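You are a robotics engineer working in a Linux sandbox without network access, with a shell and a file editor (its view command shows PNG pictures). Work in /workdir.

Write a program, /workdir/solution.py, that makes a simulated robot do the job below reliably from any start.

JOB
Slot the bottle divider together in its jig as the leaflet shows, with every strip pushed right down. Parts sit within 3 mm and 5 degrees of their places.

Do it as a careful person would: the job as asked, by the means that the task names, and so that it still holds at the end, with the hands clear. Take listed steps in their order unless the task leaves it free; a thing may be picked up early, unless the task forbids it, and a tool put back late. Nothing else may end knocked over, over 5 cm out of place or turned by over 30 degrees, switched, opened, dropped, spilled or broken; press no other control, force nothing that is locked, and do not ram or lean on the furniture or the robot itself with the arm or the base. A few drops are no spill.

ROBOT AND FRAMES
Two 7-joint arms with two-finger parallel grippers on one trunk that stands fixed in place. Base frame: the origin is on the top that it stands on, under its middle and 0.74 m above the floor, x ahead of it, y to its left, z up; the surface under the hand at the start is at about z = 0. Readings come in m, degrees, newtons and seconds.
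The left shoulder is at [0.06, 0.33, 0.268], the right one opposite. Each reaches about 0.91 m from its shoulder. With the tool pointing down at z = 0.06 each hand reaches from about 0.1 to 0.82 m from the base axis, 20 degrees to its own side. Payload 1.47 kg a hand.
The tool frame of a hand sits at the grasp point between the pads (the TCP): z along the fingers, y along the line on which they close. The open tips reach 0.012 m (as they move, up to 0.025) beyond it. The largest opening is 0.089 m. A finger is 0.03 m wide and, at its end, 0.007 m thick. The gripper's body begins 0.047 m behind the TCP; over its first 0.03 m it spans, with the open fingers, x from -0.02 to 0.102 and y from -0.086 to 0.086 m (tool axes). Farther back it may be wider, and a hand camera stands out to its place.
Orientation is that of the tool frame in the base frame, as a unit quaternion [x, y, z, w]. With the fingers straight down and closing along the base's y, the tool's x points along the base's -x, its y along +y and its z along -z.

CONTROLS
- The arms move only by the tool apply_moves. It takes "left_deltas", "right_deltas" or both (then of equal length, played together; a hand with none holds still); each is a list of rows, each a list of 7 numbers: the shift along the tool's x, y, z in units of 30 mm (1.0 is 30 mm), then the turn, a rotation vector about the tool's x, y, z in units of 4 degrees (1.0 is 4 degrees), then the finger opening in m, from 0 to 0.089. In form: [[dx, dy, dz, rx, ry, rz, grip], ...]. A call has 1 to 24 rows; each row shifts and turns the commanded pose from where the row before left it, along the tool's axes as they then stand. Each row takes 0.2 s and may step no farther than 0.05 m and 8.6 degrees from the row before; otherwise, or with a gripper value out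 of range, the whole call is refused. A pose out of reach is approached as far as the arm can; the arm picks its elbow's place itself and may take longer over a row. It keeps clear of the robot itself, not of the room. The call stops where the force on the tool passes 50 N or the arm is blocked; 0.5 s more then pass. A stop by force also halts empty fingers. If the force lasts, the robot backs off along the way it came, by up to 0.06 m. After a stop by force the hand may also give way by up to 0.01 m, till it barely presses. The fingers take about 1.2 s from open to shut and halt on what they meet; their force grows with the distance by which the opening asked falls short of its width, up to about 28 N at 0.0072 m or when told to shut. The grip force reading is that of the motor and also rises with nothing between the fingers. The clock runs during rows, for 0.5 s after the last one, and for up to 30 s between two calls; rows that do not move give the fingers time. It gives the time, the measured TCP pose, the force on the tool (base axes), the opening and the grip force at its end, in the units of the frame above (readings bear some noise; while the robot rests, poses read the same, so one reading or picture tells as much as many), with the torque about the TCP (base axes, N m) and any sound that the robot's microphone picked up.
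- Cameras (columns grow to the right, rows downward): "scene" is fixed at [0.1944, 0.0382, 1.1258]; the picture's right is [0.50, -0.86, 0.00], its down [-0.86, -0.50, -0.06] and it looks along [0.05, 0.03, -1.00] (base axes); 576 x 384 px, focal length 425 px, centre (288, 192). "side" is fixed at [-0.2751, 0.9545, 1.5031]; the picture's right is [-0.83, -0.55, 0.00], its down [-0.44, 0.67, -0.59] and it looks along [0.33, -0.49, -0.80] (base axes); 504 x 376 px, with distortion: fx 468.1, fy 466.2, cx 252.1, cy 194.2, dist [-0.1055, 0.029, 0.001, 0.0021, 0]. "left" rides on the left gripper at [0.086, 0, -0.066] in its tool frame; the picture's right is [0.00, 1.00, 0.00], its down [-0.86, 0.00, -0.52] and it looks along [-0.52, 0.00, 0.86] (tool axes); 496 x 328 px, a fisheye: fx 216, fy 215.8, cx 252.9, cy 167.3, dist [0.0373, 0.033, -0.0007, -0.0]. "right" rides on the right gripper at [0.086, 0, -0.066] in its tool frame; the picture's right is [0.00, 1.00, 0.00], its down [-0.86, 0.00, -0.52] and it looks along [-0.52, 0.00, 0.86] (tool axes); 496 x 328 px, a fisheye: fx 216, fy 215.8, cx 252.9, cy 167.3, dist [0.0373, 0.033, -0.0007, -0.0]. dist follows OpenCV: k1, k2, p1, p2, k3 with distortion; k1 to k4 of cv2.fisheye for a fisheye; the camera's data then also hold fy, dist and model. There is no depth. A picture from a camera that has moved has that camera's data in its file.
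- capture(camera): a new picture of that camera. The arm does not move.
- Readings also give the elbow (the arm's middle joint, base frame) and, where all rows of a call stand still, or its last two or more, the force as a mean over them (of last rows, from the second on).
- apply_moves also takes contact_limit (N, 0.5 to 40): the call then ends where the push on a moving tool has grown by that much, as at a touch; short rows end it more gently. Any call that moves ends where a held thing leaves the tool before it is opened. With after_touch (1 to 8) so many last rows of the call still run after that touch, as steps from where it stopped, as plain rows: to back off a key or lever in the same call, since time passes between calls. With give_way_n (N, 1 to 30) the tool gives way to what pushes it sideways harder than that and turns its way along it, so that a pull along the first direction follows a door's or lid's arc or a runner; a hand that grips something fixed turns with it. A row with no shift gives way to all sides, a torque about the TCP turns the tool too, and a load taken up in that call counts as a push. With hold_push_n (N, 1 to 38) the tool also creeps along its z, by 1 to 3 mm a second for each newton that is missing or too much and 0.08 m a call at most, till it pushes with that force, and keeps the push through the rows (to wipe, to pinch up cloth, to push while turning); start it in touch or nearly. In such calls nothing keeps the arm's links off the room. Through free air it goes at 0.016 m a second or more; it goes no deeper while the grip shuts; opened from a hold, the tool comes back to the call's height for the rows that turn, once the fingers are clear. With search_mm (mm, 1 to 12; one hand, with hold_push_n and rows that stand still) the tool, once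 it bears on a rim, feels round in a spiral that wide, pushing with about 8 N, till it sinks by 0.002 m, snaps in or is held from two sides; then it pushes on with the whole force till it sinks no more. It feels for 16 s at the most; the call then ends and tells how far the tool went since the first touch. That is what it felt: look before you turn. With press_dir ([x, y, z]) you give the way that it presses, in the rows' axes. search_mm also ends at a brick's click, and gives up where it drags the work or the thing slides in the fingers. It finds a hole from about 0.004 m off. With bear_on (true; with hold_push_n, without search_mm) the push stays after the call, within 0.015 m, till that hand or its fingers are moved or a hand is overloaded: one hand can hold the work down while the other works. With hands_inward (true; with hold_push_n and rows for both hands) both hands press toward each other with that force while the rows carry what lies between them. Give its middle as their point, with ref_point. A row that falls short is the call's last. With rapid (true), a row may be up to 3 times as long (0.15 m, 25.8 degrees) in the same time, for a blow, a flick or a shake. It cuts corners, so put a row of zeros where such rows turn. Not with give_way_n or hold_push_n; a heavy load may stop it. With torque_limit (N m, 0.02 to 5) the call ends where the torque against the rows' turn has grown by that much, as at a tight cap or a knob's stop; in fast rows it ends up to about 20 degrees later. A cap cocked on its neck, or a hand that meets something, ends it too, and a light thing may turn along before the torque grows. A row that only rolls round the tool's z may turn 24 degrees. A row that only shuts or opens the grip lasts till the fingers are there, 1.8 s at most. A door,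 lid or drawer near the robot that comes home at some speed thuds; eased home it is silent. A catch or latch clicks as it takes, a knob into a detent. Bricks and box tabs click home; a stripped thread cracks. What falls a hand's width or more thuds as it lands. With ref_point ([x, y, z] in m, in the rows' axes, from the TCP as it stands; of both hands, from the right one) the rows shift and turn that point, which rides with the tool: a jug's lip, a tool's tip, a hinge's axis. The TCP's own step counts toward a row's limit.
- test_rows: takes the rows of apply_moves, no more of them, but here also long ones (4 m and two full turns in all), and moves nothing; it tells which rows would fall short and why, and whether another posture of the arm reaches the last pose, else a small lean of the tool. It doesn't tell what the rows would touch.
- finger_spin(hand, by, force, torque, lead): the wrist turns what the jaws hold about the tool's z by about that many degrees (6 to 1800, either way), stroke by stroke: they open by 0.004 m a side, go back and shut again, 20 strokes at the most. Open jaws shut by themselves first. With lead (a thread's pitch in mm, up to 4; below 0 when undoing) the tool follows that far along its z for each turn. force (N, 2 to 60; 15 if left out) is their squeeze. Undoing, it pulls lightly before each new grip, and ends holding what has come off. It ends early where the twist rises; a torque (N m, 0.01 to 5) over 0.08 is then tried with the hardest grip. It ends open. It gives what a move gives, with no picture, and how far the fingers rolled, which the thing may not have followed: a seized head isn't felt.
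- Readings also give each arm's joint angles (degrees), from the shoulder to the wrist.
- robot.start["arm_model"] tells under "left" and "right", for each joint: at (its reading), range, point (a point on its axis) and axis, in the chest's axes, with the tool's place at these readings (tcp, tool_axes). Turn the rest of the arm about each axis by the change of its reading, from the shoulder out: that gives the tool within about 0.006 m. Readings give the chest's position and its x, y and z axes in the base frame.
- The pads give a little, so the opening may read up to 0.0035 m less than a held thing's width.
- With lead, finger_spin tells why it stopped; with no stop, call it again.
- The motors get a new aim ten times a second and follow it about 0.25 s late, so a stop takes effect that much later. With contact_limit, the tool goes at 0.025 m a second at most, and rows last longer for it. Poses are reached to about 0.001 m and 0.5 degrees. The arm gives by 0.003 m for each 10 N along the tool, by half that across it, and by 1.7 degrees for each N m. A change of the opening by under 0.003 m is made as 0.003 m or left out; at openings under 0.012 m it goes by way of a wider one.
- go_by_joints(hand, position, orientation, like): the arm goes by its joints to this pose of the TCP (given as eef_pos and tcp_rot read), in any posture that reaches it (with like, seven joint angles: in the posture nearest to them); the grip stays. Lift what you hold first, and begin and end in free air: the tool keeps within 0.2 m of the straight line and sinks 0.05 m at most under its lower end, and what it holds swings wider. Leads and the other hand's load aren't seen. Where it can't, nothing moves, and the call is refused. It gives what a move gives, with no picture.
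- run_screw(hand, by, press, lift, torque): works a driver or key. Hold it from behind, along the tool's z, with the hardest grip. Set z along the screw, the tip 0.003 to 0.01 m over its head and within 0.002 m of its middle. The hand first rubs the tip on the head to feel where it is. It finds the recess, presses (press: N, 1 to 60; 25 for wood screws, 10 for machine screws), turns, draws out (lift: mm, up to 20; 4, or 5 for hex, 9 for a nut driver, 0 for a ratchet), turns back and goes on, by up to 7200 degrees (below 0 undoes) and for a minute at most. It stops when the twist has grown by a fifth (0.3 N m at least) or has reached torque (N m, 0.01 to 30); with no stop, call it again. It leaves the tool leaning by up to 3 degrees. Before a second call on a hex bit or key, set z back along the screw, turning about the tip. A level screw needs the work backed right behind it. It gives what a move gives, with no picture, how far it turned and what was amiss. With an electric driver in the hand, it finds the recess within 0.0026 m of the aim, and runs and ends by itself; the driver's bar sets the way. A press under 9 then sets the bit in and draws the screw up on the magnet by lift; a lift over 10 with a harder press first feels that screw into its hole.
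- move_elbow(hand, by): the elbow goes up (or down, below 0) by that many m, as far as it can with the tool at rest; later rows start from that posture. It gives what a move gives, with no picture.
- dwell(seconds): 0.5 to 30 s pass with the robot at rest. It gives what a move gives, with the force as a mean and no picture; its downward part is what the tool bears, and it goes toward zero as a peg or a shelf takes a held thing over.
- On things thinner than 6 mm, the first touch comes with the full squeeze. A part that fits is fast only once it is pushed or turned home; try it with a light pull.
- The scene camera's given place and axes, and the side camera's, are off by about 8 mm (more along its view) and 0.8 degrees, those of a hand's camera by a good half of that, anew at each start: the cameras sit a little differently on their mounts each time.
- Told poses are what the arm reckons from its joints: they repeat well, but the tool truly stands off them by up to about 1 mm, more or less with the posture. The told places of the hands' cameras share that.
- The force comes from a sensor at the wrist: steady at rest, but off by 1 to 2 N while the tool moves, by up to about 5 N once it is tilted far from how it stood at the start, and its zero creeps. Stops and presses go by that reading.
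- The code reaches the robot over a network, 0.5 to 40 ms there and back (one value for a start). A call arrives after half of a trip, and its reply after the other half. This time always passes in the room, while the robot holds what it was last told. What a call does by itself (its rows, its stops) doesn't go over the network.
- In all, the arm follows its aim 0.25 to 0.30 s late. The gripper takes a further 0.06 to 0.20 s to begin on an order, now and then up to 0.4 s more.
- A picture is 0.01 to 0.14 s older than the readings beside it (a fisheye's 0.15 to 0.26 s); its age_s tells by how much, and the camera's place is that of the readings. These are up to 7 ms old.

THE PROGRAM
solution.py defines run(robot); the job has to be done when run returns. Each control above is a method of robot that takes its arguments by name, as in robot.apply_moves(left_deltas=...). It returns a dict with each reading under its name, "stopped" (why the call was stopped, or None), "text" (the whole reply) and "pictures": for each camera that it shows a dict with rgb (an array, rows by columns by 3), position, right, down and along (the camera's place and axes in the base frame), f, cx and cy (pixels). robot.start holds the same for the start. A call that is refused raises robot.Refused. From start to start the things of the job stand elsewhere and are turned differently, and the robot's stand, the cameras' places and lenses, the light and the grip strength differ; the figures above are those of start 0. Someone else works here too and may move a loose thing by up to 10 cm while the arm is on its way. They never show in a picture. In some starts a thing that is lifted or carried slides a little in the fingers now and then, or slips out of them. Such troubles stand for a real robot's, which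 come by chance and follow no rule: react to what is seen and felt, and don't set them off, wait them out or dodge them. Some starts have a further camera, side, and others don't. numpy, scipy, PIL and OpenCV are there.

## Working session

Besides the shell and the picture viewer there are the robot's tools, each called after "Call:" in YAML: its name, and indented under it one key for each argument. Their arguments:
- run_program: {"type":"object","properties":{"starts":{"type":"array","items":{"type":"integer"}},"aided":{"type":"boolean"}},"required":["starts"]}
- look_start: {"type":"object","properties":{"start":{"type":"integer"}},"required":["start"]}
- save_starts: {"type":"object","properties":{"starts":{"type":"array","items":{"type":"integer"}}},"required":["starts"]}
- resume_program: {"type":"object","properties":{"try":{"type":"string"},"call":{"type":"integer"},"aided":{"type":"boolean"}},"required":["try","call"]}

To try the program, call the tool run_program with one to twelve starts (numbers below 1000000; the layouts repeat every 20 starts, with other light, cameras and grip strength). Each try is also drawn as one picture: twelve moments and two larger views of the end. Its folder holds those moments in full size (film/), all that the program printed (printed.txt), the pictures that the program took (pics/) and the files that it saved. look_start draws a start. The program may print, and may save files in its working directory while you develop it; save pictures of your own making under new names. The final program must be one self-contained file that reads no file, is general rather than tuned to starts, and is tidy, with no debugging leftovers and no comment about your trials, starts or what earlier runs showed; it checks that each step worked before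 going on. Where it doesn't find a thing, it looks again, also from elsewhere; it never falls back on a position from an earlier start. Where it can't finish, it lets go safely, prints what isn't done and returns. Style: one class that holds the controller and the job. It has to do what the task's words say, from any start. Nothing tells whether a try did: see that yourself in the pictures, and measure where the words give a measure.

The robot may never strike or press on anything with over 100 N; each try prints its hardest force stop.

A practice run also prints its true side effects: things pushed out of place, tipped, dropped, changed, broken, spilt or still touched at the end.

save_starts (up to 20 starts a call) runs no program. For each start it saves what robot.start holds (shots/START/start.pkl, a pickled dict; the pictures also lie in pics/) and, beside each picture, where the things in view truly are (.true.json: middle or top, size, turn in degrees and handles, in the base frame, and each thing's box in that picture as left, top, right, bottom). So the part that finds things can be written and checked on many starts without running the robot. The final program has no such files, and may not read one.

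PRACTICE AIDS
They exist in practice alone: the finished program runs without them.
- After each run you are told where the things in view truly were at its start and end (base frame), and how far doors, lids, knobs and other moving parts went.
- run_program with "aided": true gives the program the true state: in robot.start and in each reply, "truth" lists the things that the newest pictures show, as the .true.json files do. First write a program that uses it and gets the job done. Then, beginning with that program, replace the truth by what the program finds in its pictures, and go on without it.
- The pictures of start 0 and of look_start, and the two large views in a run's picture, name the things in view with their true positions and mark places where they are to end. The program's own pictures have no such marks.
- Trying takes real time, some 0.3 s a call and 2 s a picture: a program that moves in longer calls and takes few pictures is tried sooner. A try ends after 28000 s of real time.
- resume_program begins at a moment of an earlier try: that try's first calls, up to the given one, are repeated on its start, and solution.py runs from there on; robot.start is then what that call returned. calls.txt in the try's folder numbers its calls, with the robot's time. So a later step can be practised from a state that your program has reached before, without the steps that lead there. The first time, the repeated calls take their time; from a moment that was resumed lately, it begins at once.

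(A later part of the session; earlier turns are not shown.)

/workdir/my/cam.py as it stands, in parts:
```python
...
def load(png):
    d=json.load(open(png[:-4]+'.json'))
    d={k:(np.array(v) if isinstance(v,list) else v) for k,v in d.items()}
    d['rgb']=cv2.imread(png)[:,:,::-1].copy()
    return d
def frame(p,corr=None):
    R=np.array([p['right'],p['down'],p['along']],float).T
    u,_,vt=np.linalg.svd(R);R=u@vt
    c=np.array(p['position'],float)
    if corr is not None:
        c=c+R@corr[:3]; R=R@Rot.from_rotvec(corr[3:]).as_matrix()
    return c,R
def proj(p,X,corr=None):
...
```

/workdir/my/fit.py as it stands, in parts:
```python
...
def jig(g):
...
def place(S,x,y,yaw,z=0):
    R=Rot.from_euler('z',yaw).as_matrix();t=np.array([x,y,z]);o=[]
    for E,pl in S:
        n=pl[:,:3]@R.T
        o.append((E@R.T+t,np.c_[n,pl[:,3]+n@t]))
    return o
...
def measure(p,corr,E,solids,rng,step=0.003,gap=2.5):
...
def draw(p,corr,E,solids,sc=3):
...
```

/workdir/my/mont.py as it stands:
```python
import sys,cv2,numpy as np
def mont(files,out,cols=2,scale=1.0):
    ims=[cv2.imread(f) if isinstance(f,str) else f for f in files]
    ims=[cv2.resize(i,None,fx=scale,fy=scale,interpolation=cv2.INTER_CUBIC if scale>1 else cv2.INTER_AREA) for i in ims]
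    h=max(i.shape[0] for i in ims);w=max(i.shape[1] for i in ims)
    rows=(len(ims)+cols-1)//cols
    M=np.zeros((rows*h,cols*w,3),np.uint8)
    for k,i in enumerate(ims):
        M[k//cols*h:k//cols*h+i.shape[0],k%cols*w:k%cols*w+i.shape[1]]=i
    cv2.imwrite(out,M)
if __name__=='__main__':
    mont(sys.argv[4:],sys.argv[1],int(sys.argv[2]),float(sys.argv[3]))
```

View /workdir/my/a.png

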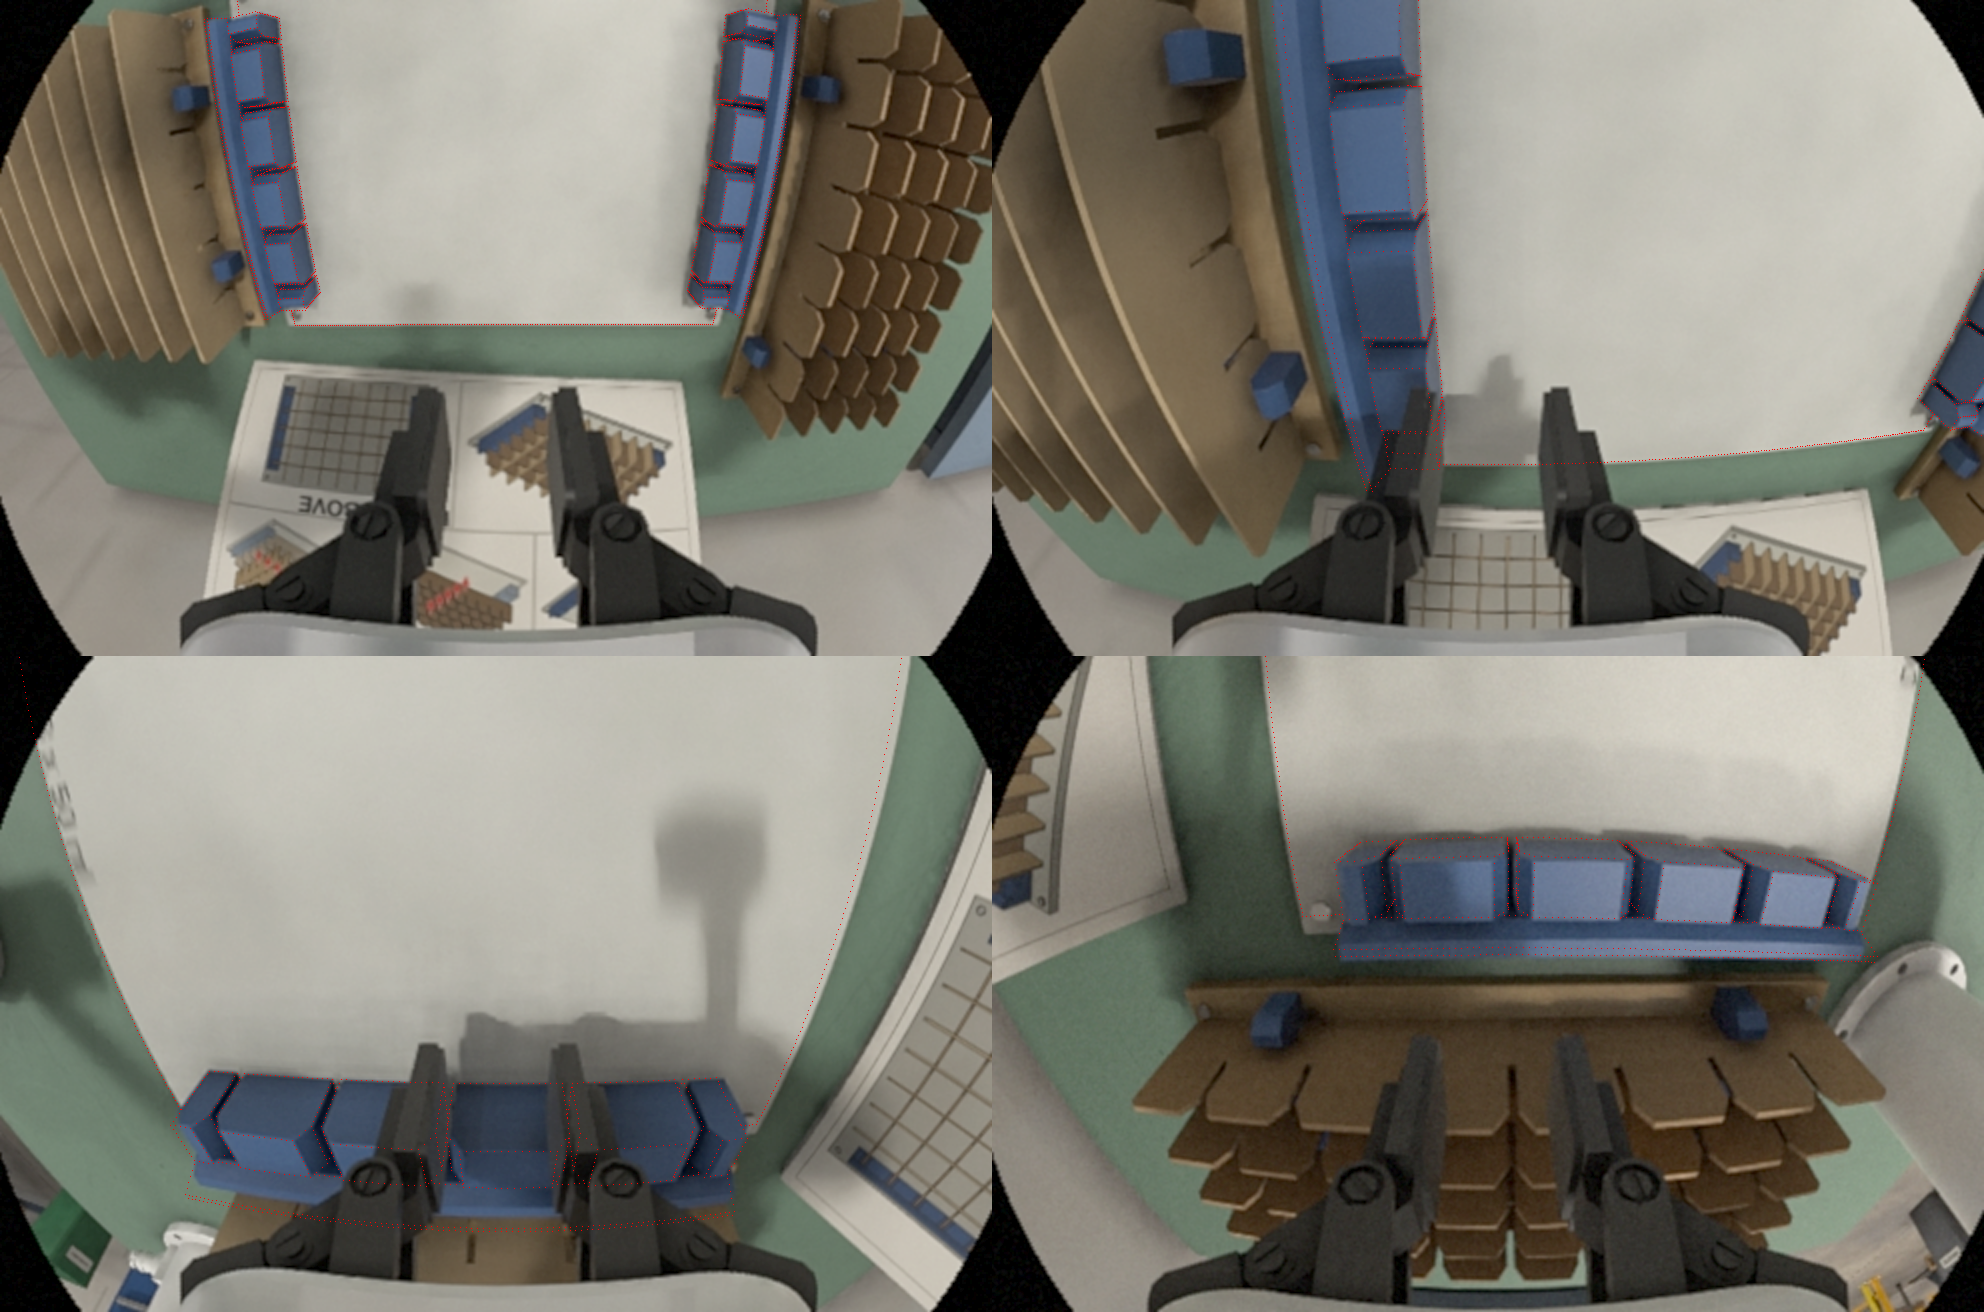

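```bash
cd /workdir; cat > my/base.py <<'E'
import numpy as np, pickle, cv2
from scipy.spatial.transform import Rotation as Rot
np.set_printoptions(suppress=True,linewidth=200)
DOWN=np.diag([-1.,1.,-1.])
def down(yaw=0,pitch=0,roll=0):
    return Rot.from_euler('z',yaw,degrees=True).as_matrix()@DOWN@Rot.from_euler('yx',[pitch,roll],degrees=True).as_matrix()
class B:
    def __init__(s,robot):
        s.r=robot; s.last=robot.start; s.grip={'left':0.089,'right':0.089}; s.log=[]
        s.cmd={h:s.pose(h) for h in s.grip}
    def pose(s,h):
        return np.array(s.last[h+'_eef_pos']),Rot.from_quat(s.last[h+'_tcp_rot']).as_matrix()
    def rows(s,p0,R0,p1,R1,g,step=0.04,astep=8.0):
        rv=Rot.from_matrix(R0.T@R1).as_rotvec()
        n=max(1,int(np.ceil(max(np.linalg.norm(p1-p0)/step,np.degrees(np.linalg.norm(rv))/astep))))
        out=[]
        for i in range(n):
            R=R0@Rot.from_rotvec(rv*i/n).as_matrix()
            out.append([*(R.T@(p1-p0)/n/0.03),*(np.degrees(rv)/n/4),g])
        return [[float(v) for v in r] for r in out]
    def rep(s,h,tag=''):
        p,R=s.cmd[h];p2,R2=s.pose(h)
        print(tag,h[0],np.round(p*1e3,1),'err',np.round((p2-p)*1e3,1),'ang',np.round(np.degrees(Rot.from_matrix(R2@R.T).as_rotvec()),2),'F',s.last[h+'_contact_force'],'T',s.last[h+'_torque'],'op',s.last[h+'_opening'],s.last[h+'_grip_force'],'t',s.last['time'],s.last['stopped'] or '')
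    def go(s,h,p=None,R=None,g=None,step=0.04,hold=0,tag='go',**kw):
        p0,R0=s.cmd[h]
        if R is None:R=R0
        if p is None:p=p0
        if g is not None:s.grip[h]=g
        rows=s.rows(p0,R0,np.array(p,float),R,s.grip[h],step)+[[0,0,0,0,0,0,s.grip[h]]]*hold
        for i in range(0,len(rows),24):
            s.last=s.r.apply_moves(**{h+'_deltas':rows[i:i+24]},**kw)
            if s.last['stopped']:break
        s.cmd[h]=(np.array(p,float),R)
        s.rep(h,tag)
        if s.last['stopped']: s.cmd[h]=s.pose(h)
        return s.last
    def dwell(s,h,t=0.5):
        s.last=s.r.dwell(seconds=t);s.rep(h,'  dwell')
    def cap(s,c,tag=''):
        r=s.r.capture(camera=c)
        s.log.append((tag,c,r,s.last))
        return r
    def save(s):
        pickle.dump(s.log,open('log.pkl','wb'))
E
cat > my/e2.py <<'E'
def run(robot):
    b=B(robot)
    b.go('left',[0.3,0.42,0.3],down(0),0.0)
    for i in range(3): b.dwell('left')
    b.go('right',[0.30,0.07,0.27],down(0),0.0)
    for i in range(3): b.dwell('right')
    b.cap('right')
    b.go('right',[0.3003,0.0703,0.27]); b.dwell('right')
    for p,y in (([0.30,0.07,0.15],0),([0.30,-0.06,0.12],0),([0.28,0.0,0.12],-90),([0.28,-0.07,0.12],-90),([0.28,0.0,0.25],-90),([0.28,0.07,0.25],0),([0.28,0.12,0.25],90),([0.28,0.12,0.12],90),([0.28,0.07,0.1],0)):
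        b.go('right',p,down(y),hold=3); print(b.last['right_joint angles']); b.cap('right')
    b.go('right',[0.28,0.07,0.05])
    r=b.go('right',[0.28,0.07,0.02],step=0.002,contact_limit=2); print(r['text']); b.dwell('right')
    b.go('right',b.cmd['right'][0]-[0,0,0.001],hold=2)
    b.go('right',b.cmd['right'][0]-[0,0,0.001],hold=2)
    b.go('right',[0.28,0.07,0.15],hold=2)
    b.go('right',[0.285,-0.167,0.15],hold=2)
    b.go('right',[0.285,-0.167,0.115],hold=2)
    r=b.go('right',[0.285,-0.167,0.09],step=0.002,contact_limit=2); b.dwell('right')
    b.go('right',b.cmd['right'][0]-[0,0,0.001],hold=2)
    b.go('right',b.cmd['right'][0]-[0,0,0.001],hold=2)
    b.go('right',[0.285,-0.25,0.25],hold=2); b.cap('right')
    b.go('right',[0.285,-0.35,0.25],hold=2); b.cap('right')
    for p,y in (([0.32,0.385,0.27],0),([0.30,0.07,0.27],0),([0.30,0.07,0.15],0),([0.28,0.14,0.12],90),([0.28,0.2,0.12],90),([0.28,0.14,0.25],90),([0.28,0.07,0.25],0),([0.28,0.02,0.25],-90),([0.28,0.02,0.12],-90)):
        b.go('left',p,down(y),hold=3); print(b.last['left_joint angles']); b.cap('left')
    b.save()
E
cat my/base.py my/e2.py > solution.py
```

```text
(no output)
```

Call:
run_program:
  starts: [0]
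  aided: true

```text
start 0: the program ran to its end; ended at 80 s after 63 calls; force stops 0; side effects: none; picture: runs/004_start0/film.png
truly, at the start (base frame, m): long divider strip middle [0.325, 0.459, 0.047], turned 0.0 degrees; long divider strip middle [0.325, 0.422, 0.047], turned 0.0 degrees; long divider strip middle [0.325, 0.385, 0.047], turned 0.0 degrees; long divider strip middle [0.325, 0.348, 0.047], turned 0.0 degrees; long divider strip middle [0.325, 0.311, 0.047], turned 0.0 degrees; short divider strip middle [0.285, -0.167, 0.047], turned 0.0 degrees; short divider strip middle [0.285, -0.203, 0.047], turned 0.0 degrees; short divider strip middle [0.285, -0.239, 0.047], turned 0.0 degrees; short divider strip middle [0.285, -0.275, 0.047], turned 0.0 degrees; short divider strip middle [0.285, -0.311, 0.047], turned 0.0 degrees; short divider strip middle [0.285, -0.347, 0.047], turned 0.0 degrees; short divider strip middle [0.285, -0.383, 0.047], turned 0.0 degrees; leaflet middle [0.571, 0.028, 0.133], turned -93.0 degrees
truly, at the end (base frame, m): long divider strip middle [0.325, 0.459, 0.047], turned 0.0 degrees; long divider strip middle [0.325, 0.422, 0.047], turned 0.0 degrees; long divider strip middle [0.325, 0.385, 0.047], turned 0.0 degrees; long divider strip middle [0.325, 0.348, 0.047], turned 0.0 degrees; long divider strip middle [0.325, 0.311, 0.047], turned 0.0 degrees; short divider strip middle [0.285, -0.167, 0.047], turned 0.0 degrees; short divider strip middle [0.285, -0.203, 0.047], turned 0.0 degrees; short divider strip middle [0.285, -0.239, 0.047], turned 0.0 degrees; short divider strip middle [0.285, -0.275, 0.047], turned 0.0 degrees; short divider strip middle [0.285, -0.311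, 0.047], turned 0.0 degrees; short divider strip middle [0.285, -0.347, 0.047], turned 0.0 degrees; short divider strip middle [0.285, -0.383, 0.047], turned 0.0 degrees; leaflet middle [0.571, 0.028, 0.133], turned -93.0 degrees
[ 285. -167.   90.] err [-0.2 -0.4 16.1] ang [0.23 0.23 0.  ] F [-0.6, -0.2, 0.8] T [0.04, -0.07, 0.0] op 0.0 22.4 t 50.3 stopped in row 6 (right hand): the force on the tool changed by as much as was asked; the commanded pose now lies on the row's line, as far along as the tool got
  dwell r [ 284.8 -167.4  106.1] err [0.1 0.  0. ] ang [0. 0. 0.] F [-0.5, -0.1, 0.7] T [0.02, -0.05, 0.01] op 0.0 22.1 t 51.4 
go r [ 284.8 -167.4  105.1] err [0.2 0.1 0.9] ang [0. 0. 0.] F [-0.6, -0.2, 2.8] T [0.03, -0.05, 0.02] op 0.0 21.8 t 52.5 
go r [ 284.8 -167.4  104.1] err [0.2 0.  1.7] ang [ 0.11 -0.11  0.  ] F [-0.1, 0.0, 4.6] T [0.01, -0.06, 0.02] op 0.0 22.1 t 53.6 
go r [ 285. -250.  250.] err [-1.3  0.   0.4] ang [0.   0.11 0.  ] F [-0.2, 0.0, 0.2] T [0.0, -0.04, -0.01] op 0.0 22.6 t 55.6 
go r [ 285. -350.  250.] err [-0.2  0.1 -0.3] ang [ 0.    0.11 -0.11] F [-0.3, 0.1, 0.6] T [-0.01, -0.05, 0.0] op 0.0 22.3 t 57.2 
go l [320. 385. 270.] err [-0.6 -0.6 -0.7] ang [ 0.23  0.11 -0.11] F [-0.1, 0.0, 0.0] T [0.0, -0.03, -0.01] op 0.0 22.3 t 58.7 
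[51.7, -63.8, -40.3, 143.0, -35.7, 93.5, -151.4]
go l [300.  70. 270.] err [-0.8 -0.6 -2. ] ang [ 0.23  0.11 -0.11] F [0.0, 0.2, -0.3] T [-0.03, 0.0, 0.0] op 0.0 22.8 t 61.5 
[75.6, -26.3, -23.8, 133.2, -10.9, 71.6, -122.6]
go l [300.  70. 150.] err [-1.3  0.1 -0.8] ang [ 0.23  0.11 -0.11] F [0.3, 0.0, 0.0] T [0.01, 0.03, 0.0] op 0.0 22.8 t 63.5 
[76.8, -18.3, -29.0, 147.2, -11.6, 49.7, -123.5]
go l [280. 140. 120.] err [-1.1 -0.7 -1.2] ang [ 0.    0.16 -0.16] F [0.1, 0.1, 0.0] T [-0.01, 0.0, 0.0] op 0.0 22.7 t 67.1 
[55.6, -26.9, -15.6, 161.1, -9.8, 45.4, -41.5]
go l [280. 200. 120.] err [-1.5 -0.4 -0.9] ang [ 0.    0.16 -0.16] F [0.0, -0.2, -0.1] T [0.04, -0.02, 0.0] op 0.0 22.8 t 68.7 
[48.0, -37.3, -19.4, 167.1, -15.3, 49.7, -47.6]
go l [280. 140. 250.] err [-1.2 -0.9 -1.1] ang [ 0.    0.16 -0.16] F [0.1, 0.0, 0.0] T [0.01, 0.0, -0.01] op 0.0 22.8 t 70.6 
[54.0, -37.7, -10.5, 145.9, -6.7, 71.6, -42.3]
go l [280.  70. 250.] err [-1.7 -0.8 -0.9] ang [0.34 0.   0.23] F [-0.1, 0.0, 0.1] T [0.0, -0.01, -0.01] op 0.0 22.8 t 74.2 
[79.1, -28.9, -24.7, 138.0, -12.7, 69.4, -118.1]
go l [280.  20. 250.] err [-1.5 -0.7 -0.9] ang [ 0.08 -0.24 -0.16] F [0.0, -0.1, 0.0] T [0.03, 0.0, -0.01] op 0.0 22.5 t 77.8 
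[138.6, -54.2, -61.3, 127.9, -45.6, 87.1, -175.3]
go l [280.  20. 120.] err [-2.4  0.2 -1.4] ang [ 0.08 -0.08 -0.16] F [0.0, 0.2, 0.1] T [-0.03, -0.01, 0.0] op 0.0 22.8 t 79.8 
[142.5, -60.2, -78.9, 139.4, -62.2, 74.5, -169.0]
```

```bash
cd /workdir; head -c 5500 $(ls -d runs/* | tail -1)/printed.txt
```

```text
go l [300. 420. 300.] err [-0.8 -0.5 -0.4] ang [ 0.11  0.   -0.11] F [0.0, -0.2, 0.0] T [0.04, 0.0, 0.0] op 0.0 14.4 t 1.5 
  dwell l [300. 420. 300.] err [-0.4 -0.9 -0.2] ang [ 0.23  0.11 -0.11] F [0.1, -0.3, -0.1] T [0.06, 0.01, 0.0] op 0.0 23.2 t 2.5 
  dwell l [300. 420. 300.] err [-0.5 -0.9 -0.2] ang [ 0.23  0.11 -0.11] F [0.3, -0.2, -0.1] T [0.04, 0.03, 0.0] op 0.0 22.4 t 3.6 
  dwell l [300. 420. 300.] err [-0.5 -0.9 -0.2] ang [ 0.23  0.11 -0.11] F [0.2, -0.3, 0.2] T [0.05, 0.04, 0.0] op 0.0 22.5 t 4.6 
go r [300.  70. 270.] err [ 1.3 -1.   0.2] ang [ 0.11 -0.11 -0.11] F [-0.4, -0.2, 0.1] T [0.04, -0.05, 0.0] op 0.0 23.1 t 6.9 
  dwell r [300.  70. 270.] err [ 1.1 -0.9  0.2] ang [ 0.11 -0.11 -0.11] F [-0.4, -0.2, 0.2] T [0.03, -0.07, -0.02] op 0.0 22.7 t 7.9 
  dwell r [300.  70. 270.] err [ 1.1 -0.9  0.2] ang [ 0.11 -0.11 -0.11] F [-0.4, -0.2, 0.2] T [0.03, -0.07, 0.0] op 0.0 23.7 t 8.9 
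  dwell r [300.  70. 270.] err [ 1.1 -0.9  0.2] ang [ 0.11 -0.11 -0.11] F [-0.3, -0.2, 0.1] T [0.04, -0.04, -0.01] op 0.0 22.6 t 10.0 
go r [300.3  70.3 270. ] err [-0.1  0.   0.2] ang [ 0.11 -0.11  0.  ] F [-0.1, -0.2, 0.3] T [0.04, -0.02, -0.01] op 0.0 22.6 t 11.5 
  dwell r [300.3  70.3 270. ] err [ 0.  -0.1  0.2] ang [ 0.11 -0.11 -0.11] F [-0.1, -0.1, 0.1] T [0.02, -0.01, 0.0] op 0.0 22.2 t 12.6 
go r [300.  70. 150.] err [-0.2 -0.6  0. ] ang [ 0.11 -0.11  0.  ] F [-0.2, -0.4, 0.7] T [0.05, -0.03, 0.0] op 0.0 22.5 t 14.5 
[50.0, 4.7, 9.2, 125.0, -1.1, 50.2, -120.1]
go r [300. -60. 120.] err [ 0.1 -0.2  0.5] ang [ 0.11 -0.11  0.  ] F [-0.4, -0.1, 0.5] T [0.01, -0.06, -0.01] op 0.0 22.7 t 16.5 
[44.3, -11.2, 4.1, 148.3, 1.1, 42.7, -132.4]
go r [280.   0. 120.] err [ 0.5  0.4 -0.2] ang [-0.24  0.08  0.16] F [-0.3, 0.0, 0.0] T [0.0, -0.05, 0.0] op 0.0 22.3 t 20.0 
[40.0, -4.3, 16.2, 141.0, 1.7, 43.3, -35.1]
go r [280. -70. 120.] err [ 0.   0.  -0.3] ang [-0.24  0.08  0.16] F [-0.2, 0.0, 0.3] T [0.02, -0.03, -0.01] op 0.0 23.1 t 21.6 
[38.0, -15.3, 12.1, 151.9, 4.5, 43.3, -43.8]
go r [280.   0. 250.] err [ 0.   0.2 -0.1] ang [-0.08 -0.08  0.16] F [-0.3, -0.3, 0.1] T [0.05, -0.04, 0.01] op 0.0 22.6 t 23.6 
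[42.5, -15.2, 12.7, 128.7, 3.5, 66.2, -36.7]
go r [280.  70. 250.] err [0.7 0.3 0.5] ang [-0.11  0.11 -0.23] F [-0.6, -0.4, 0.4] T [0.08, -0.1, 0.01] op 0.0 22.1 t 27.2 
[49.9, -3.1, 11.0, 116.6, 0.6, 66.6, -119.2]
go r [280. 120. 250.] err [ 0.7  0.1 -0.1] ang [-0.   -0.16  0.08] F [-0.3, -0.3, 0.5] T [0.06, -0.05, 0.0] op 0.0 23.0 t 31.6 
[-8.1, 42.6, 94.1, 104.2, -43.1, 82.3, -175.5]
go r [280. 120. 120.] err [ 0.1 -0.8  0.2] ang [-0.   -0.16  0.08] F [-0.3, -0.2, 0.2] T [0.04, -0.04, -0.01] op 0.0 22.7 t 33.6 
[-4.3, 48.3, 81.0, 115.1, -53.3, 67.2, -170.3]
go r [280.  70. 100.] err [0.4 0.1 0. ] ang [-0.23 -0.23  0.  ] F [-0.2, -0.1, 0.2] T [0.02, -0.04, -0.01] op 0.0 22.9 t 37.1 
[-10.4, 29.8, 75.0, 127.4, -38.4, 51.1, -91.1]
go r [280.  70.  50.] err [ 0.2  0.  -0.5] ang [-0.23 -0.11  0.11] F [0.5, -0.5, 0.5] T [0.1, 0.07, -0.01] op 0.0 22.6 t 38.3 
go r [280.  70.  20.] err [ 0.7  0.1 16.7] ang [-0.23 -0.23  0.  ] F [-0.2, -0.3, 1.0] T [0.03, -0.06, 0.0] op 0.0 22.0 t 40.5 stopped in row 8 (right hand): the force on the tool changed by as much as was asked; the commanded pose now lies on the row's line, as far along as the tool got
time: 40.5
left_eef_pos: [0.2996, 0.419, 0.2998]
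left_tcp_rot: [0.001, 1.0, 0.002, -0.001]
left_contact_force: [0.3, -0.1, 0.0]
left_torque: [0.03, 0.04, 0.0]
left_opening: 0.0
left_grip_force: 23.3
left_joint angles: [48.7, -67.2, -38.0, 138.7, -35.4, 101.0, -155.9]
left_elbow: [-0.083, 0.542, 0.42]
right_eef_pos: [0.2807, 0.0701, 0.0367]
right_tcp_rot: [0.0, 1.0, -0.002, 0.002]
right_contact_force: [-0.2, -0.3, 1.0]
right_torque: [0.03, -0.06, 0.0]
right_opening: 0.0
right_grip_force: 22.0
right_joint angles: [-0.5, 35.4, 62.2, 128.2, -47.5, 44.4, -85.5]
right_elbow: [0.2499, -0.2849, 0.493]
right joints allow a turn about the tool's z of: [290.0, -100.0]
chest position: [0.0001, 0.0, 0.268]
chest axes: [[1.0, 0.0, 0.0], [0.0, 1.0, 0.0], [0.0, 0.0, 1.0]]
stopped in row 8 (right hand): the force on the tool changed by as much as was asked; the commanded pose now lies on the row's line, as far along as the tool got
  dwell r [280.7  70.1  36.7] err [-0.1  0.1  0. ] ang [-0.    0.    0.11] F [-0.1, -0.2, 0.8] T [0.04, -0.04, 0.0] op 0.0 22.6 t 41.5 
go r [280.7  70.1  35.7] err [-0.1  0.1  1. ] ang [-0.    0.    0.11] F [-0.6, -1.3, 3.3] T [0.01, -0.03, 0.0] op 0.0 22.7 t 42.6 
go r [280.7  70.1  34.7] err [-0.1  0.1  2. ] ang [-0.    0.    0.11] F [-0.9, -2.5, 6.2] T [-0.02, -0.02, 0.0] op 0.0 22.9 t 43.8 
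go r [280.  70. 150.] err [-0.6 -1.1 -0.2] ang [-0.    0.    0.11] F [0.0, -0.2, 0.1] T [0.04, 0.01, 0.0] op 0.0 22.9 t 45.3 
go r [ 285. -167.  150.] err [-0.1 -0.7 -0.9] ang [ 0.23  0.34 -0.  ] F [0.0, -0.1, 0.5] T [0.02, 0.0, 0.0] op 0.0 23.2 t 47.5 
go r [ 285. -167.  115.] err [-0.7 -0.5 -0.8] ang [0.23 0.23 0.  ] F [-0.1, 0.0, 0.6] T [0.01, -0.02, 0.0] op 0.0 22.7 t 48.6 
go r [ 285. -167.   90.] err [-0.2 -0.4 16.1] ang [0.23 0.23 0.  ] F [-0.6, -0.2, 0.8] T [0.04, -0.07, 0.0] op 0.0 22.4 t 50.3 stopped in row 6 (right hand): the force on the tool changed by as much as was asked; the commanded pose now lies on the row's line, as far along as the tool got
  dwell r [ 284.8 -167.4  106.1] err [0.1 0.  0. ] ang [0. 0. 0.] F [-0.5, -0.1, 0.7] T [0.02, -0.05, 0.01] op 0.0 22.1 t 51.4 
go r [ 284.8 -167.4  105.1] err [0.2 0.1 0.9] ang [0. 0. 0.] F [-0.6, -0.2, 2.8] T [
```

```bash
cd /workdir; cat > my/f2.py <<'E'
from fit import *
import fit
from mont import mont
fit.OFF=float(sys.argv[1])
P='runs/004_start0/pics/'
files=sorted(glob.glob(P+'0[0-9][0-9]_right.png')+glob.glob(P+'0[0-9][0-9]_left.png'))
pics=[(f.split('_')[-1][:-4],load(f)) for f in files if '000_' not in f]
g=dict(px=0.14,py=0.19,pz=0.012,tz=0.044,cd=0.010,sw=0.004,cw=0.005,pitch=0.045,ex=0.107,iy=0.153,wy=0.176,wzc=0.044,wz=0.056,wcw=0.005,oy=0.186,wx=0.107,X=0.28,Y=0.07,yaw=0.0)
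for h in('left','right'):
    for i in range(6):g[h+str(i)]=0.0
def model(g):
    S=place(jig(g),g['X'],g['Y'],g['yaw'])
    return np.concatenate([s[0] for s in S]),[s[1] for s in S]
def corr(g,h): return np.array([g[h+str(i)] for i in range(6)])
per=np.zeros((len(pics),6))
def step(g,keys,rng,sel=None,dop=False):
    E,so=model(g);M=[]
    for (h,p),e in zip(pics,per):
        m=measure(p,corr(g,h)+e,E,so,rng)
        if sel is not None: k=sel(m[0]);m=[a[k] for a in m]
        M.append(m)
    def one(p,c,E,m):
        idx,t,uv,nm,w=m
        return ((proj(p,E[idx,0]+(E[idx,1]-E[idx,0])*t[:,None],c)-uv)*nm).sum(1)*w
    def res(x):
        gg=dict(g);gg.update(zip(keys,x));E,_=model(gg)
        return np.concatenate([one(p,corr(gg,h)+e,E,m) for (h,p),m,e in zip(pics,M,per)]+[(x-x0)*100])
    x0=np.array([g[k] for k in keys])
    r=least_squares(res,x0,loss='cauchy',f_scale=max(0.4,rng/6),x_scale=1e-3,max_nfev=8)
    g.update(zip(keys,r.x));print(rng,len(r.fun),np.median(np.abs(r.fun)))
    if dop:
        E,_=model(g)
        for i,((h,p),m) in enumerate(zip(pics,M)):
            per[i]=least_squares(lambda e:np.r_[one(p,corr(g,h)+e,E,m),e*300],per[i],loss='cauchy',f_scale=0.4,x_scale=1e-3).x
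cams=[h+str(i) for h in('left','right') for i in range(6)]
for rng in(10,8,6): step(g,cams+['X','Y','px','py'],rng,lambda i:i<12)
for rng in(5,4,4): step(g,cams+['X','Y','px','py','yaw','iy','tz','oy','wz','ex','wx'],rng)
keys=[k for k in g if k!='pz']
for rng in(4,3,3,2): step(g,keys,rng)
print({k:float(round(v*1000,2)) for k,v in g.items()})
for rng in(2,2,1.5,1.5,1.5): step(g,keys,rng,dop=True)
print({k:float(round(v*1000,2)) for k,v in g.items()})
np.set_printoptions(suppress=True,linewidth=200)
for (h,p),e in zip(pics,per):
    c,R=frame(p);print(h,np.round(c,2),np.round(R@e[:3]*1000,2),np.round(np.degrees(R@e[3:]),2))
pickle.dump((g,per),open('my/g.pkl','wb'))
E,so=model(g)
mont([draw(pics[i][1],corr(g,pics[i][0])+per[i],E,so,3)[:700,:] for i in(2,4)],'my/a.png',1)
E
export OMP_NUM_THREADS=1; (python3 my/f2.py 0.5 > my/o05.txt &  python3 my/f2.py 0 > my/o0.txt; wait); grep -v '^left\|^right' my/o05.txt | tail -7;  tail -28 my/o0.txt
```

```text
{'px': 139.47, 'py': 191.36, 'pz': 12.0, 'tz': 43.36, 'cd': 6.89, 'sw': 3.45, 'cw': 5.03, 'pitch': 45.09, 'ex': 107.56, 'iy': 153.91, 'wy': 176.04, 'wzc': 41.44, 'wz': 48.47, 'wcw': 12.11, 'oy': 188.14, 'wx': 108.29, 'X': 280.07, 'Y': 69.98, 'yaw': 1.73, 'left0': -0.47, 'left1': 2.57, 'left2': 3.25, 'left3': -6.62, 'left4': 5.74, 'left5': 2.78, 'right0': 1.61, 'right1': -1.88, 'right2': -6.14, 'right3': -5.51, 'right4': 1.94, 'right5': 0.01}
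2 14282 0.2589798083237586
2 14312 0.10786822801981225
1.5 14146 0.1039103620987216
1.5 14206 0.1038089081419841
1.5 14258 0.1044687338793299
{'px': 139.74, 'py': 192.14, 'pz': 12.0, 'tz': 43.63, 'cd': 6.61, 'sw': 3.57, 'cw': 4.98, 'pitch': 45.14, 'ex': 107.86, 'iy': 154.15, 'wy': 176.13, 'wzc': 41.86, 'wz': 49.16, 'wcw': 11.79, 'oy': 187.9, 'wx': 108.41, 'X': 280.09, 'Y': 70.0, 'yaw': 1.82, 'left0': -0.51, 'left1': 2.85, 'left2': 2.87, 'left3': -6.29, 'left4': 5.93, 'left5': 2.64, 'right0': 1.69, 'right1': -1.67, 'right2': -6.57, 'right3': -5.32, 'right4': 1.84, 'right5': -0.15}
{'px': 139.41, 'py': 191.18, 'pz': 12.0, 'tz': 43.35, 'cd': 6.88, 'sw': 3.47, 'cw': 5.01, 'pitch': 45.06, 'ex': 107.47, 'iy': 153.84, 'wy': 175.97, 'wzc': 41.34, 'wz': 48.41, 'wcw': 12.11, 'oy': 188.07, 'wx': 108.27, 'X': 279.97, 'Y': 69.99, 'yaw': 1.7, 'left0': -0.06, 'left1': 2.64, 'left2': 3.27, 'left3': -8.54, 'left4': 6.94, 'left5': 2.62, 'right0': 1.73, 'right1': -1.82, 'right2': -6.11, 'right3': -7.43, 'right4': 3.67, 'right5': 0.39}
2 14351 0.26379710099441656
2 14387 0.10974773029146676
1.5 14198 0.10419159424163679
1.5 14220 0.10499176395168232
1.5 14254 0.10609105804390459
{'px': 139.69, 'py': 192.03, 'pz': 12.0, 'tz': 43.65, 'cd': 6.59, 'sw': 3.55, 'cw': 4.98, 'pitch': 45.13, 'ex': 107.83, 'iy': 154.11, 'wy': 176.07, 'wzc': 41.87, 'wz': 49.17, 'wcw': 11.79, 'oy': 187.84, 'wx': 108.38, 'X': 279.96, 'Y': 70.02, 'yaw': 1.78, 'left0': -0.1, 'left1': 2.95, 'left2': 2.84, 'left3': -8.11, 'left4': 7.16, 'left5': 2.46, 'right0': 1.81, 'right1': -1.6, 'right2': -6.6, 'right3': -7.19, 'right4': 3.6, 'right5': 0.22}
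right [0.21 0.07 0.34] [0.47 2.33 0.11] [-0.31  0.1  -0.01]
right [0.21 0.07 0.22] [ 0.57  1.58 -0.18] [-0.28  0.18 -0.06]
right [ 0.21 -0.06  0.19] [ 0.24  0.79 -0.36] [-0.22 -0.02 -0.03]
right [0.28 0.09 0.19] [ 0.31 -0.62 -0.05] [ 0.05  0.19 -0.03]
right [0.28 0.02 0.19] [ 0.67 -1.31  0.16] [ 0.12  0.28 -0.06]
right [0.28 0.09 0.32] [ 0.19 -0.72  0.06] [-0.    0.15 -0.01]
right [0.19 0.07 0.32] [0.34 1.13 0.27] [-0.18  0.14  0.  ]
right [0.28 0.03 0.32] [-1.41  1.96  0.45] [-0.11  0.05  0.1 ]
right [0.28 0.03 0.19] [-1.18  1.97  0.38] [-0.22  0.06  0.04]
right [0.19 0.07 0.17] [0.33 1.14 0.16] [-0.22  0.22 -0.02]
right [ 0.2  -0.25  0.32] [-0.3   1.22  0.53] [-0.02 -0.06 -0.01]
right [ 0.2  -0.35  0.32] [-0.52  1.17  0.57] [-0.01 -0.05 -0.07]
left [0.23 0.38 0.34] [-0.69  0.26  1.35] [0.09 0.02 0.09]
left [0.21 0.07 0.33] [0.32 0.38 0.55] [-0.05  0.02 -0.  ]
left [0.21 0.07 0.22] [0.28 0.53 0.09] [-0.08  0.04  0.  ]
left [0.28 0.05 0.19] [1.12 0.67 0.48] [-0.25  0.07  0.12]
left [0.28 0.11 0.19] [0.88 0.79 0.28] [-0.32  0.04  0.06]
left [0.28 0.05 0.32] [0.48 0.31 0.61] [-0.15 -0.04  0.06]
left [0.19 0.07 0.32] [-0.04  0.7   0.46] [-0.13 -0.04 -0.02]
left [0.28 0.1  0.32] [0.6  0.05 0.3 ] [ 0.06 -0.09 -0.02]
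left [0.28 0.11 0.19] [0.8  0.11 0.19] [ 0.11 -0.05  0.04]
```

View /workdir/my/a.png

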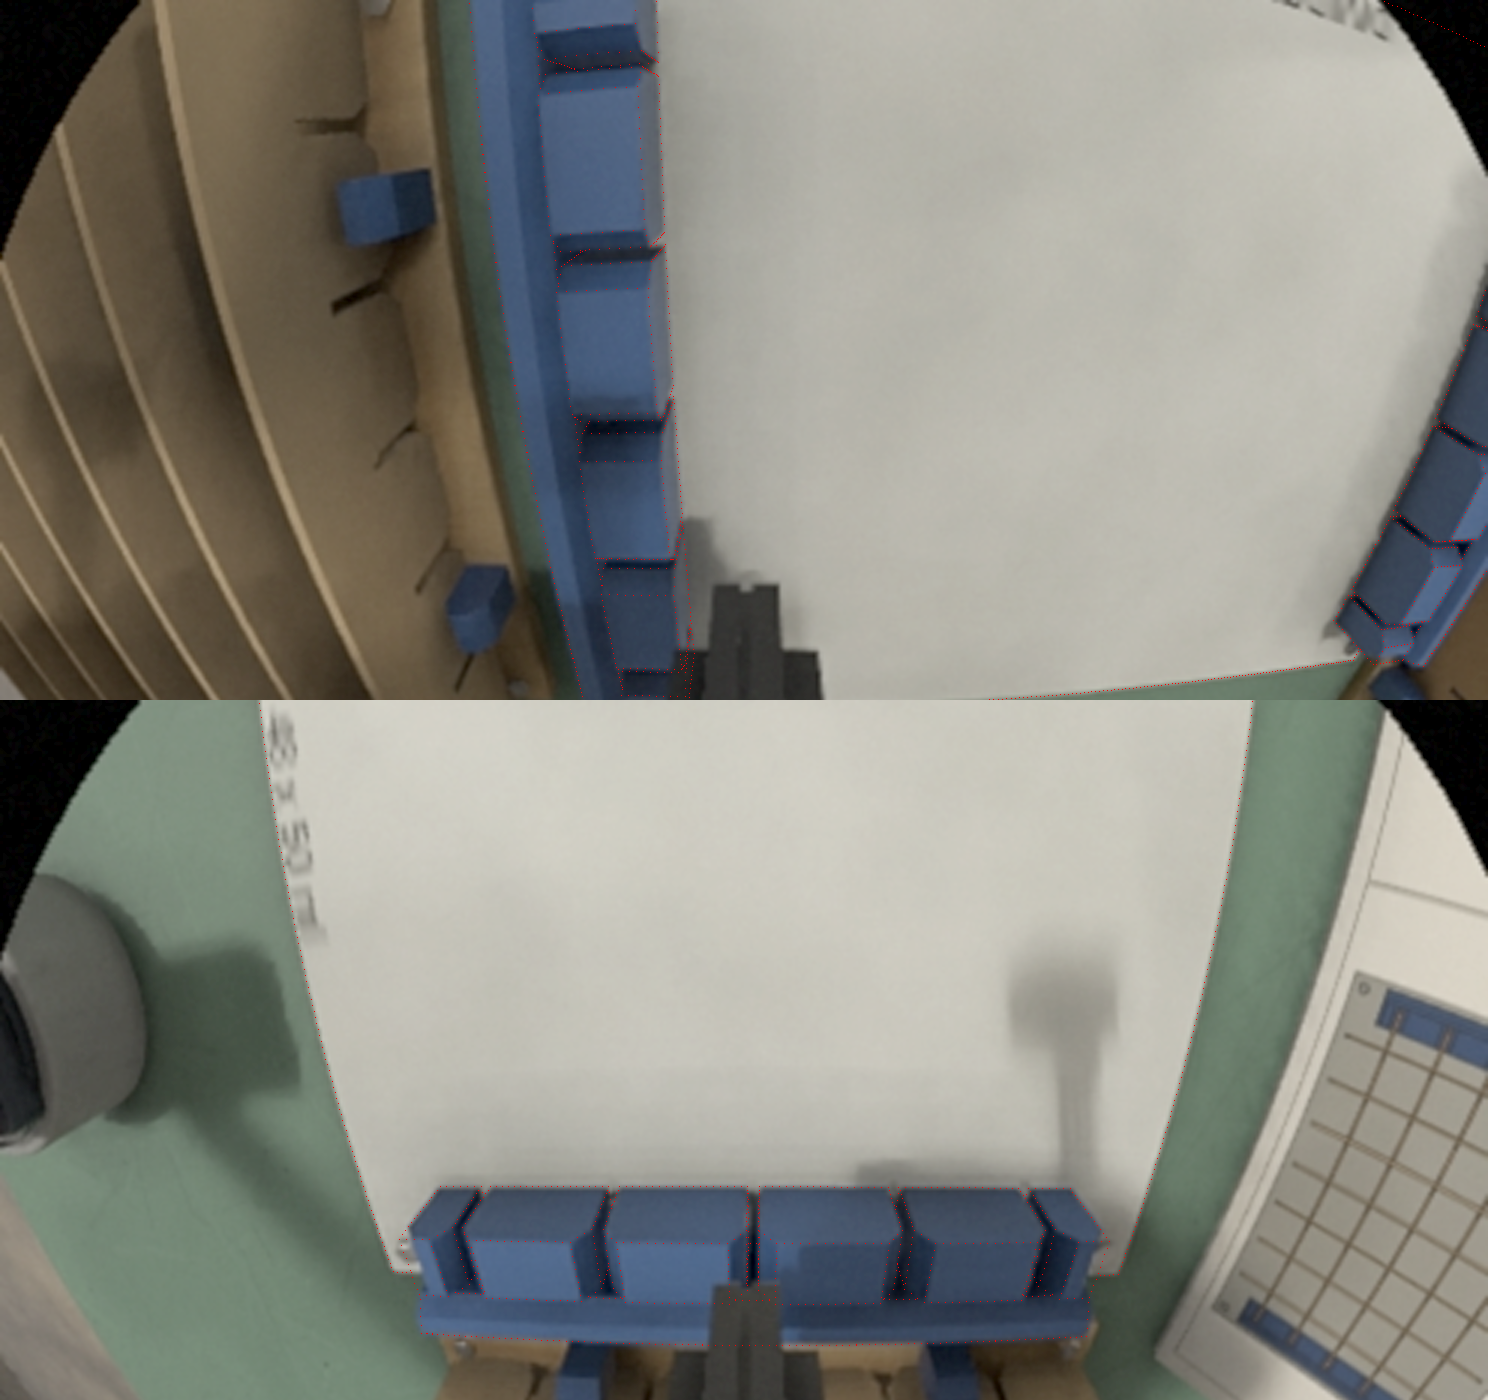

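```bash
cd /workdir; cat > my/e3.py <<'E'
def things(r,name): return [t for t in r.get('truth',[]) if t['name'].startswith(name)] if isinstance(r.get('truth'),list) else [t for t in r['truth']['things'] if t['name'].startswith(name)]
def run(robot):
    b=B(robot)
    print(type(robot.start['truth']), str(robot.start['truth'])[:300])
    L=sorted(things(robot.start,'long'),key=lambda t:t['centre'][1]);S=sorted(things(robot.start,'short'),key=lambda t:-t['centre'][1])
    J=np.array([S[3]['centre'][0]-0.005,S[3]['centre'][1]+0.345])
    def near(h,name):
        p=b.pose(h)[0];T=things(b.last,name)
        t=min(T,key=lambda t:np.linalg.norm(np.array(t['centre'])-p+[0,0,0.035]))
        print('     truth',t['centre'],t['yaw'],t['tilt'],t['foot_top_z'],'rel',np.round((t['centre']-p)*1e3,1))
    b.go('right',[J[0],J[1]-0.33,0.25],down(0),0.02)
    for k,t in enumerate(L):
        h='left';c=np.array(t['centre']);print('LONG',k)
        b.go(h,[c[0],c[1],0.14],down(0),0.02,hold=1)
        b.go(h,[c[0],c[1],0.076],hold=1)
        b.go(h,g=0.0,hold=3);near(h,'long')
        b.go(h,[c[0],c[1],0.18]);near(h,'long')
        x=J[0]+0.045*(2-k)
        b.go(h,[c[0],c[1]-0.1,0.18])
        b.go(h,[x,J[1],0.18],down(90),hold=1);near(h,'long')
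        if k in(0,3): b.cap('left');b.cap('right')
        b.go(h,[x,J[1],0.122],hold=1);near(h,'long')
        for z in (0.112,0.104,0.096,0.088,0.080,0.076,0.074):
            b.go(h,[x,J[1],z],step=0.004)
            if b.last[h+'_contact_force'][2]>20:break
        near(h,'long')
        b.go(h,g=0.02,hold=2);near(h,'long')
        b.go(h,[x,J[1],0.14]);near(h,'long')
    b.cap('left')
    b.go('left',[J[0],J[1]+0.33,0.25],down(0))
    for k,t in enumerate(S):
        h='right';c=np.array(t['centre']);print('SHORT',k)
        off=0.0225 if k%2==0 else 0; zg=0.076 if off else 0.088
        b.go(h,[c[0]+off,c[1],0.14],down(0),0.02,hold=1)
        b.go(h,[c[0]+off,c[1],zg],hold=1)
        b.go(h,g=0.0,hold=3);near(h,'short')
        b.go(h,[c[0]+off,c[1],zg+0.1]);near(h,'short')
        y=J[1]+0.045*(3-k)
        b.go(h,[J[0]+off,y,zg+0.1],hold=1);near(h,'short')
        if k in(0,3): b.cap('left');b.cap('right')
        for dz in (0.075,0.065,0.055,0.048,0.042,0.036,0.028,0.020,0.012,0.004,0.0,-0.002):
            if not off and dz<0.02:break
            b.go(h,[J[0]+off,y,zg+dz],step=0.004)
            if b.last[h+'_contact_force'][2]>30:break
        near(h,'short')
        b.go(h,g=0.02,hold=2);near(h,'short')
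        b.go(h,[J[0],y,0.14]);near(h,'short')
        b.go(h,g=0.0,hold=2)
        b.go(h,[J[0],y,0.10],step=0.004,contact_limit=15);near(h,'short')
        b.go(h,[J[0],y,0.14]);near(h,'short')
    b.cap('right')
    b.go('right',[J[0],J[1]-0.33,0.25],down(0),0.02)
    b.save()
E
cat my/base.py my/e3.py > solution.py; sed -i "s/s.last\['stopped'\] or '')/(s.last['stopped'] or '')[:70],*[l for l in s.last['text'].split('\\\\n') if 'sound' in l or 'heard' in l])/" my/base.py; cat my/base.py my/e3.py > solution.py; grep -n heard solution.py
```

```text
23:        print(tag,h[0],np.round(p*1e3,1),'err',np.round((p2-p)*1e3,1),'ang',np.round(np.degrees(Rot.from_matrix(R2@R.T).as_rotvec()),2),'F',s.last[h+'_contact_force'],'T',s.last[h+'_torque'],'op',s.last[h+'_opening'],s.last[h+'_grip_force'],'t',s.last['time'],(s.last['stopped'] or '')[:70],*[l for l in s.last['text'].split('\n') if 'sound' in l or 'heard' in l])
```

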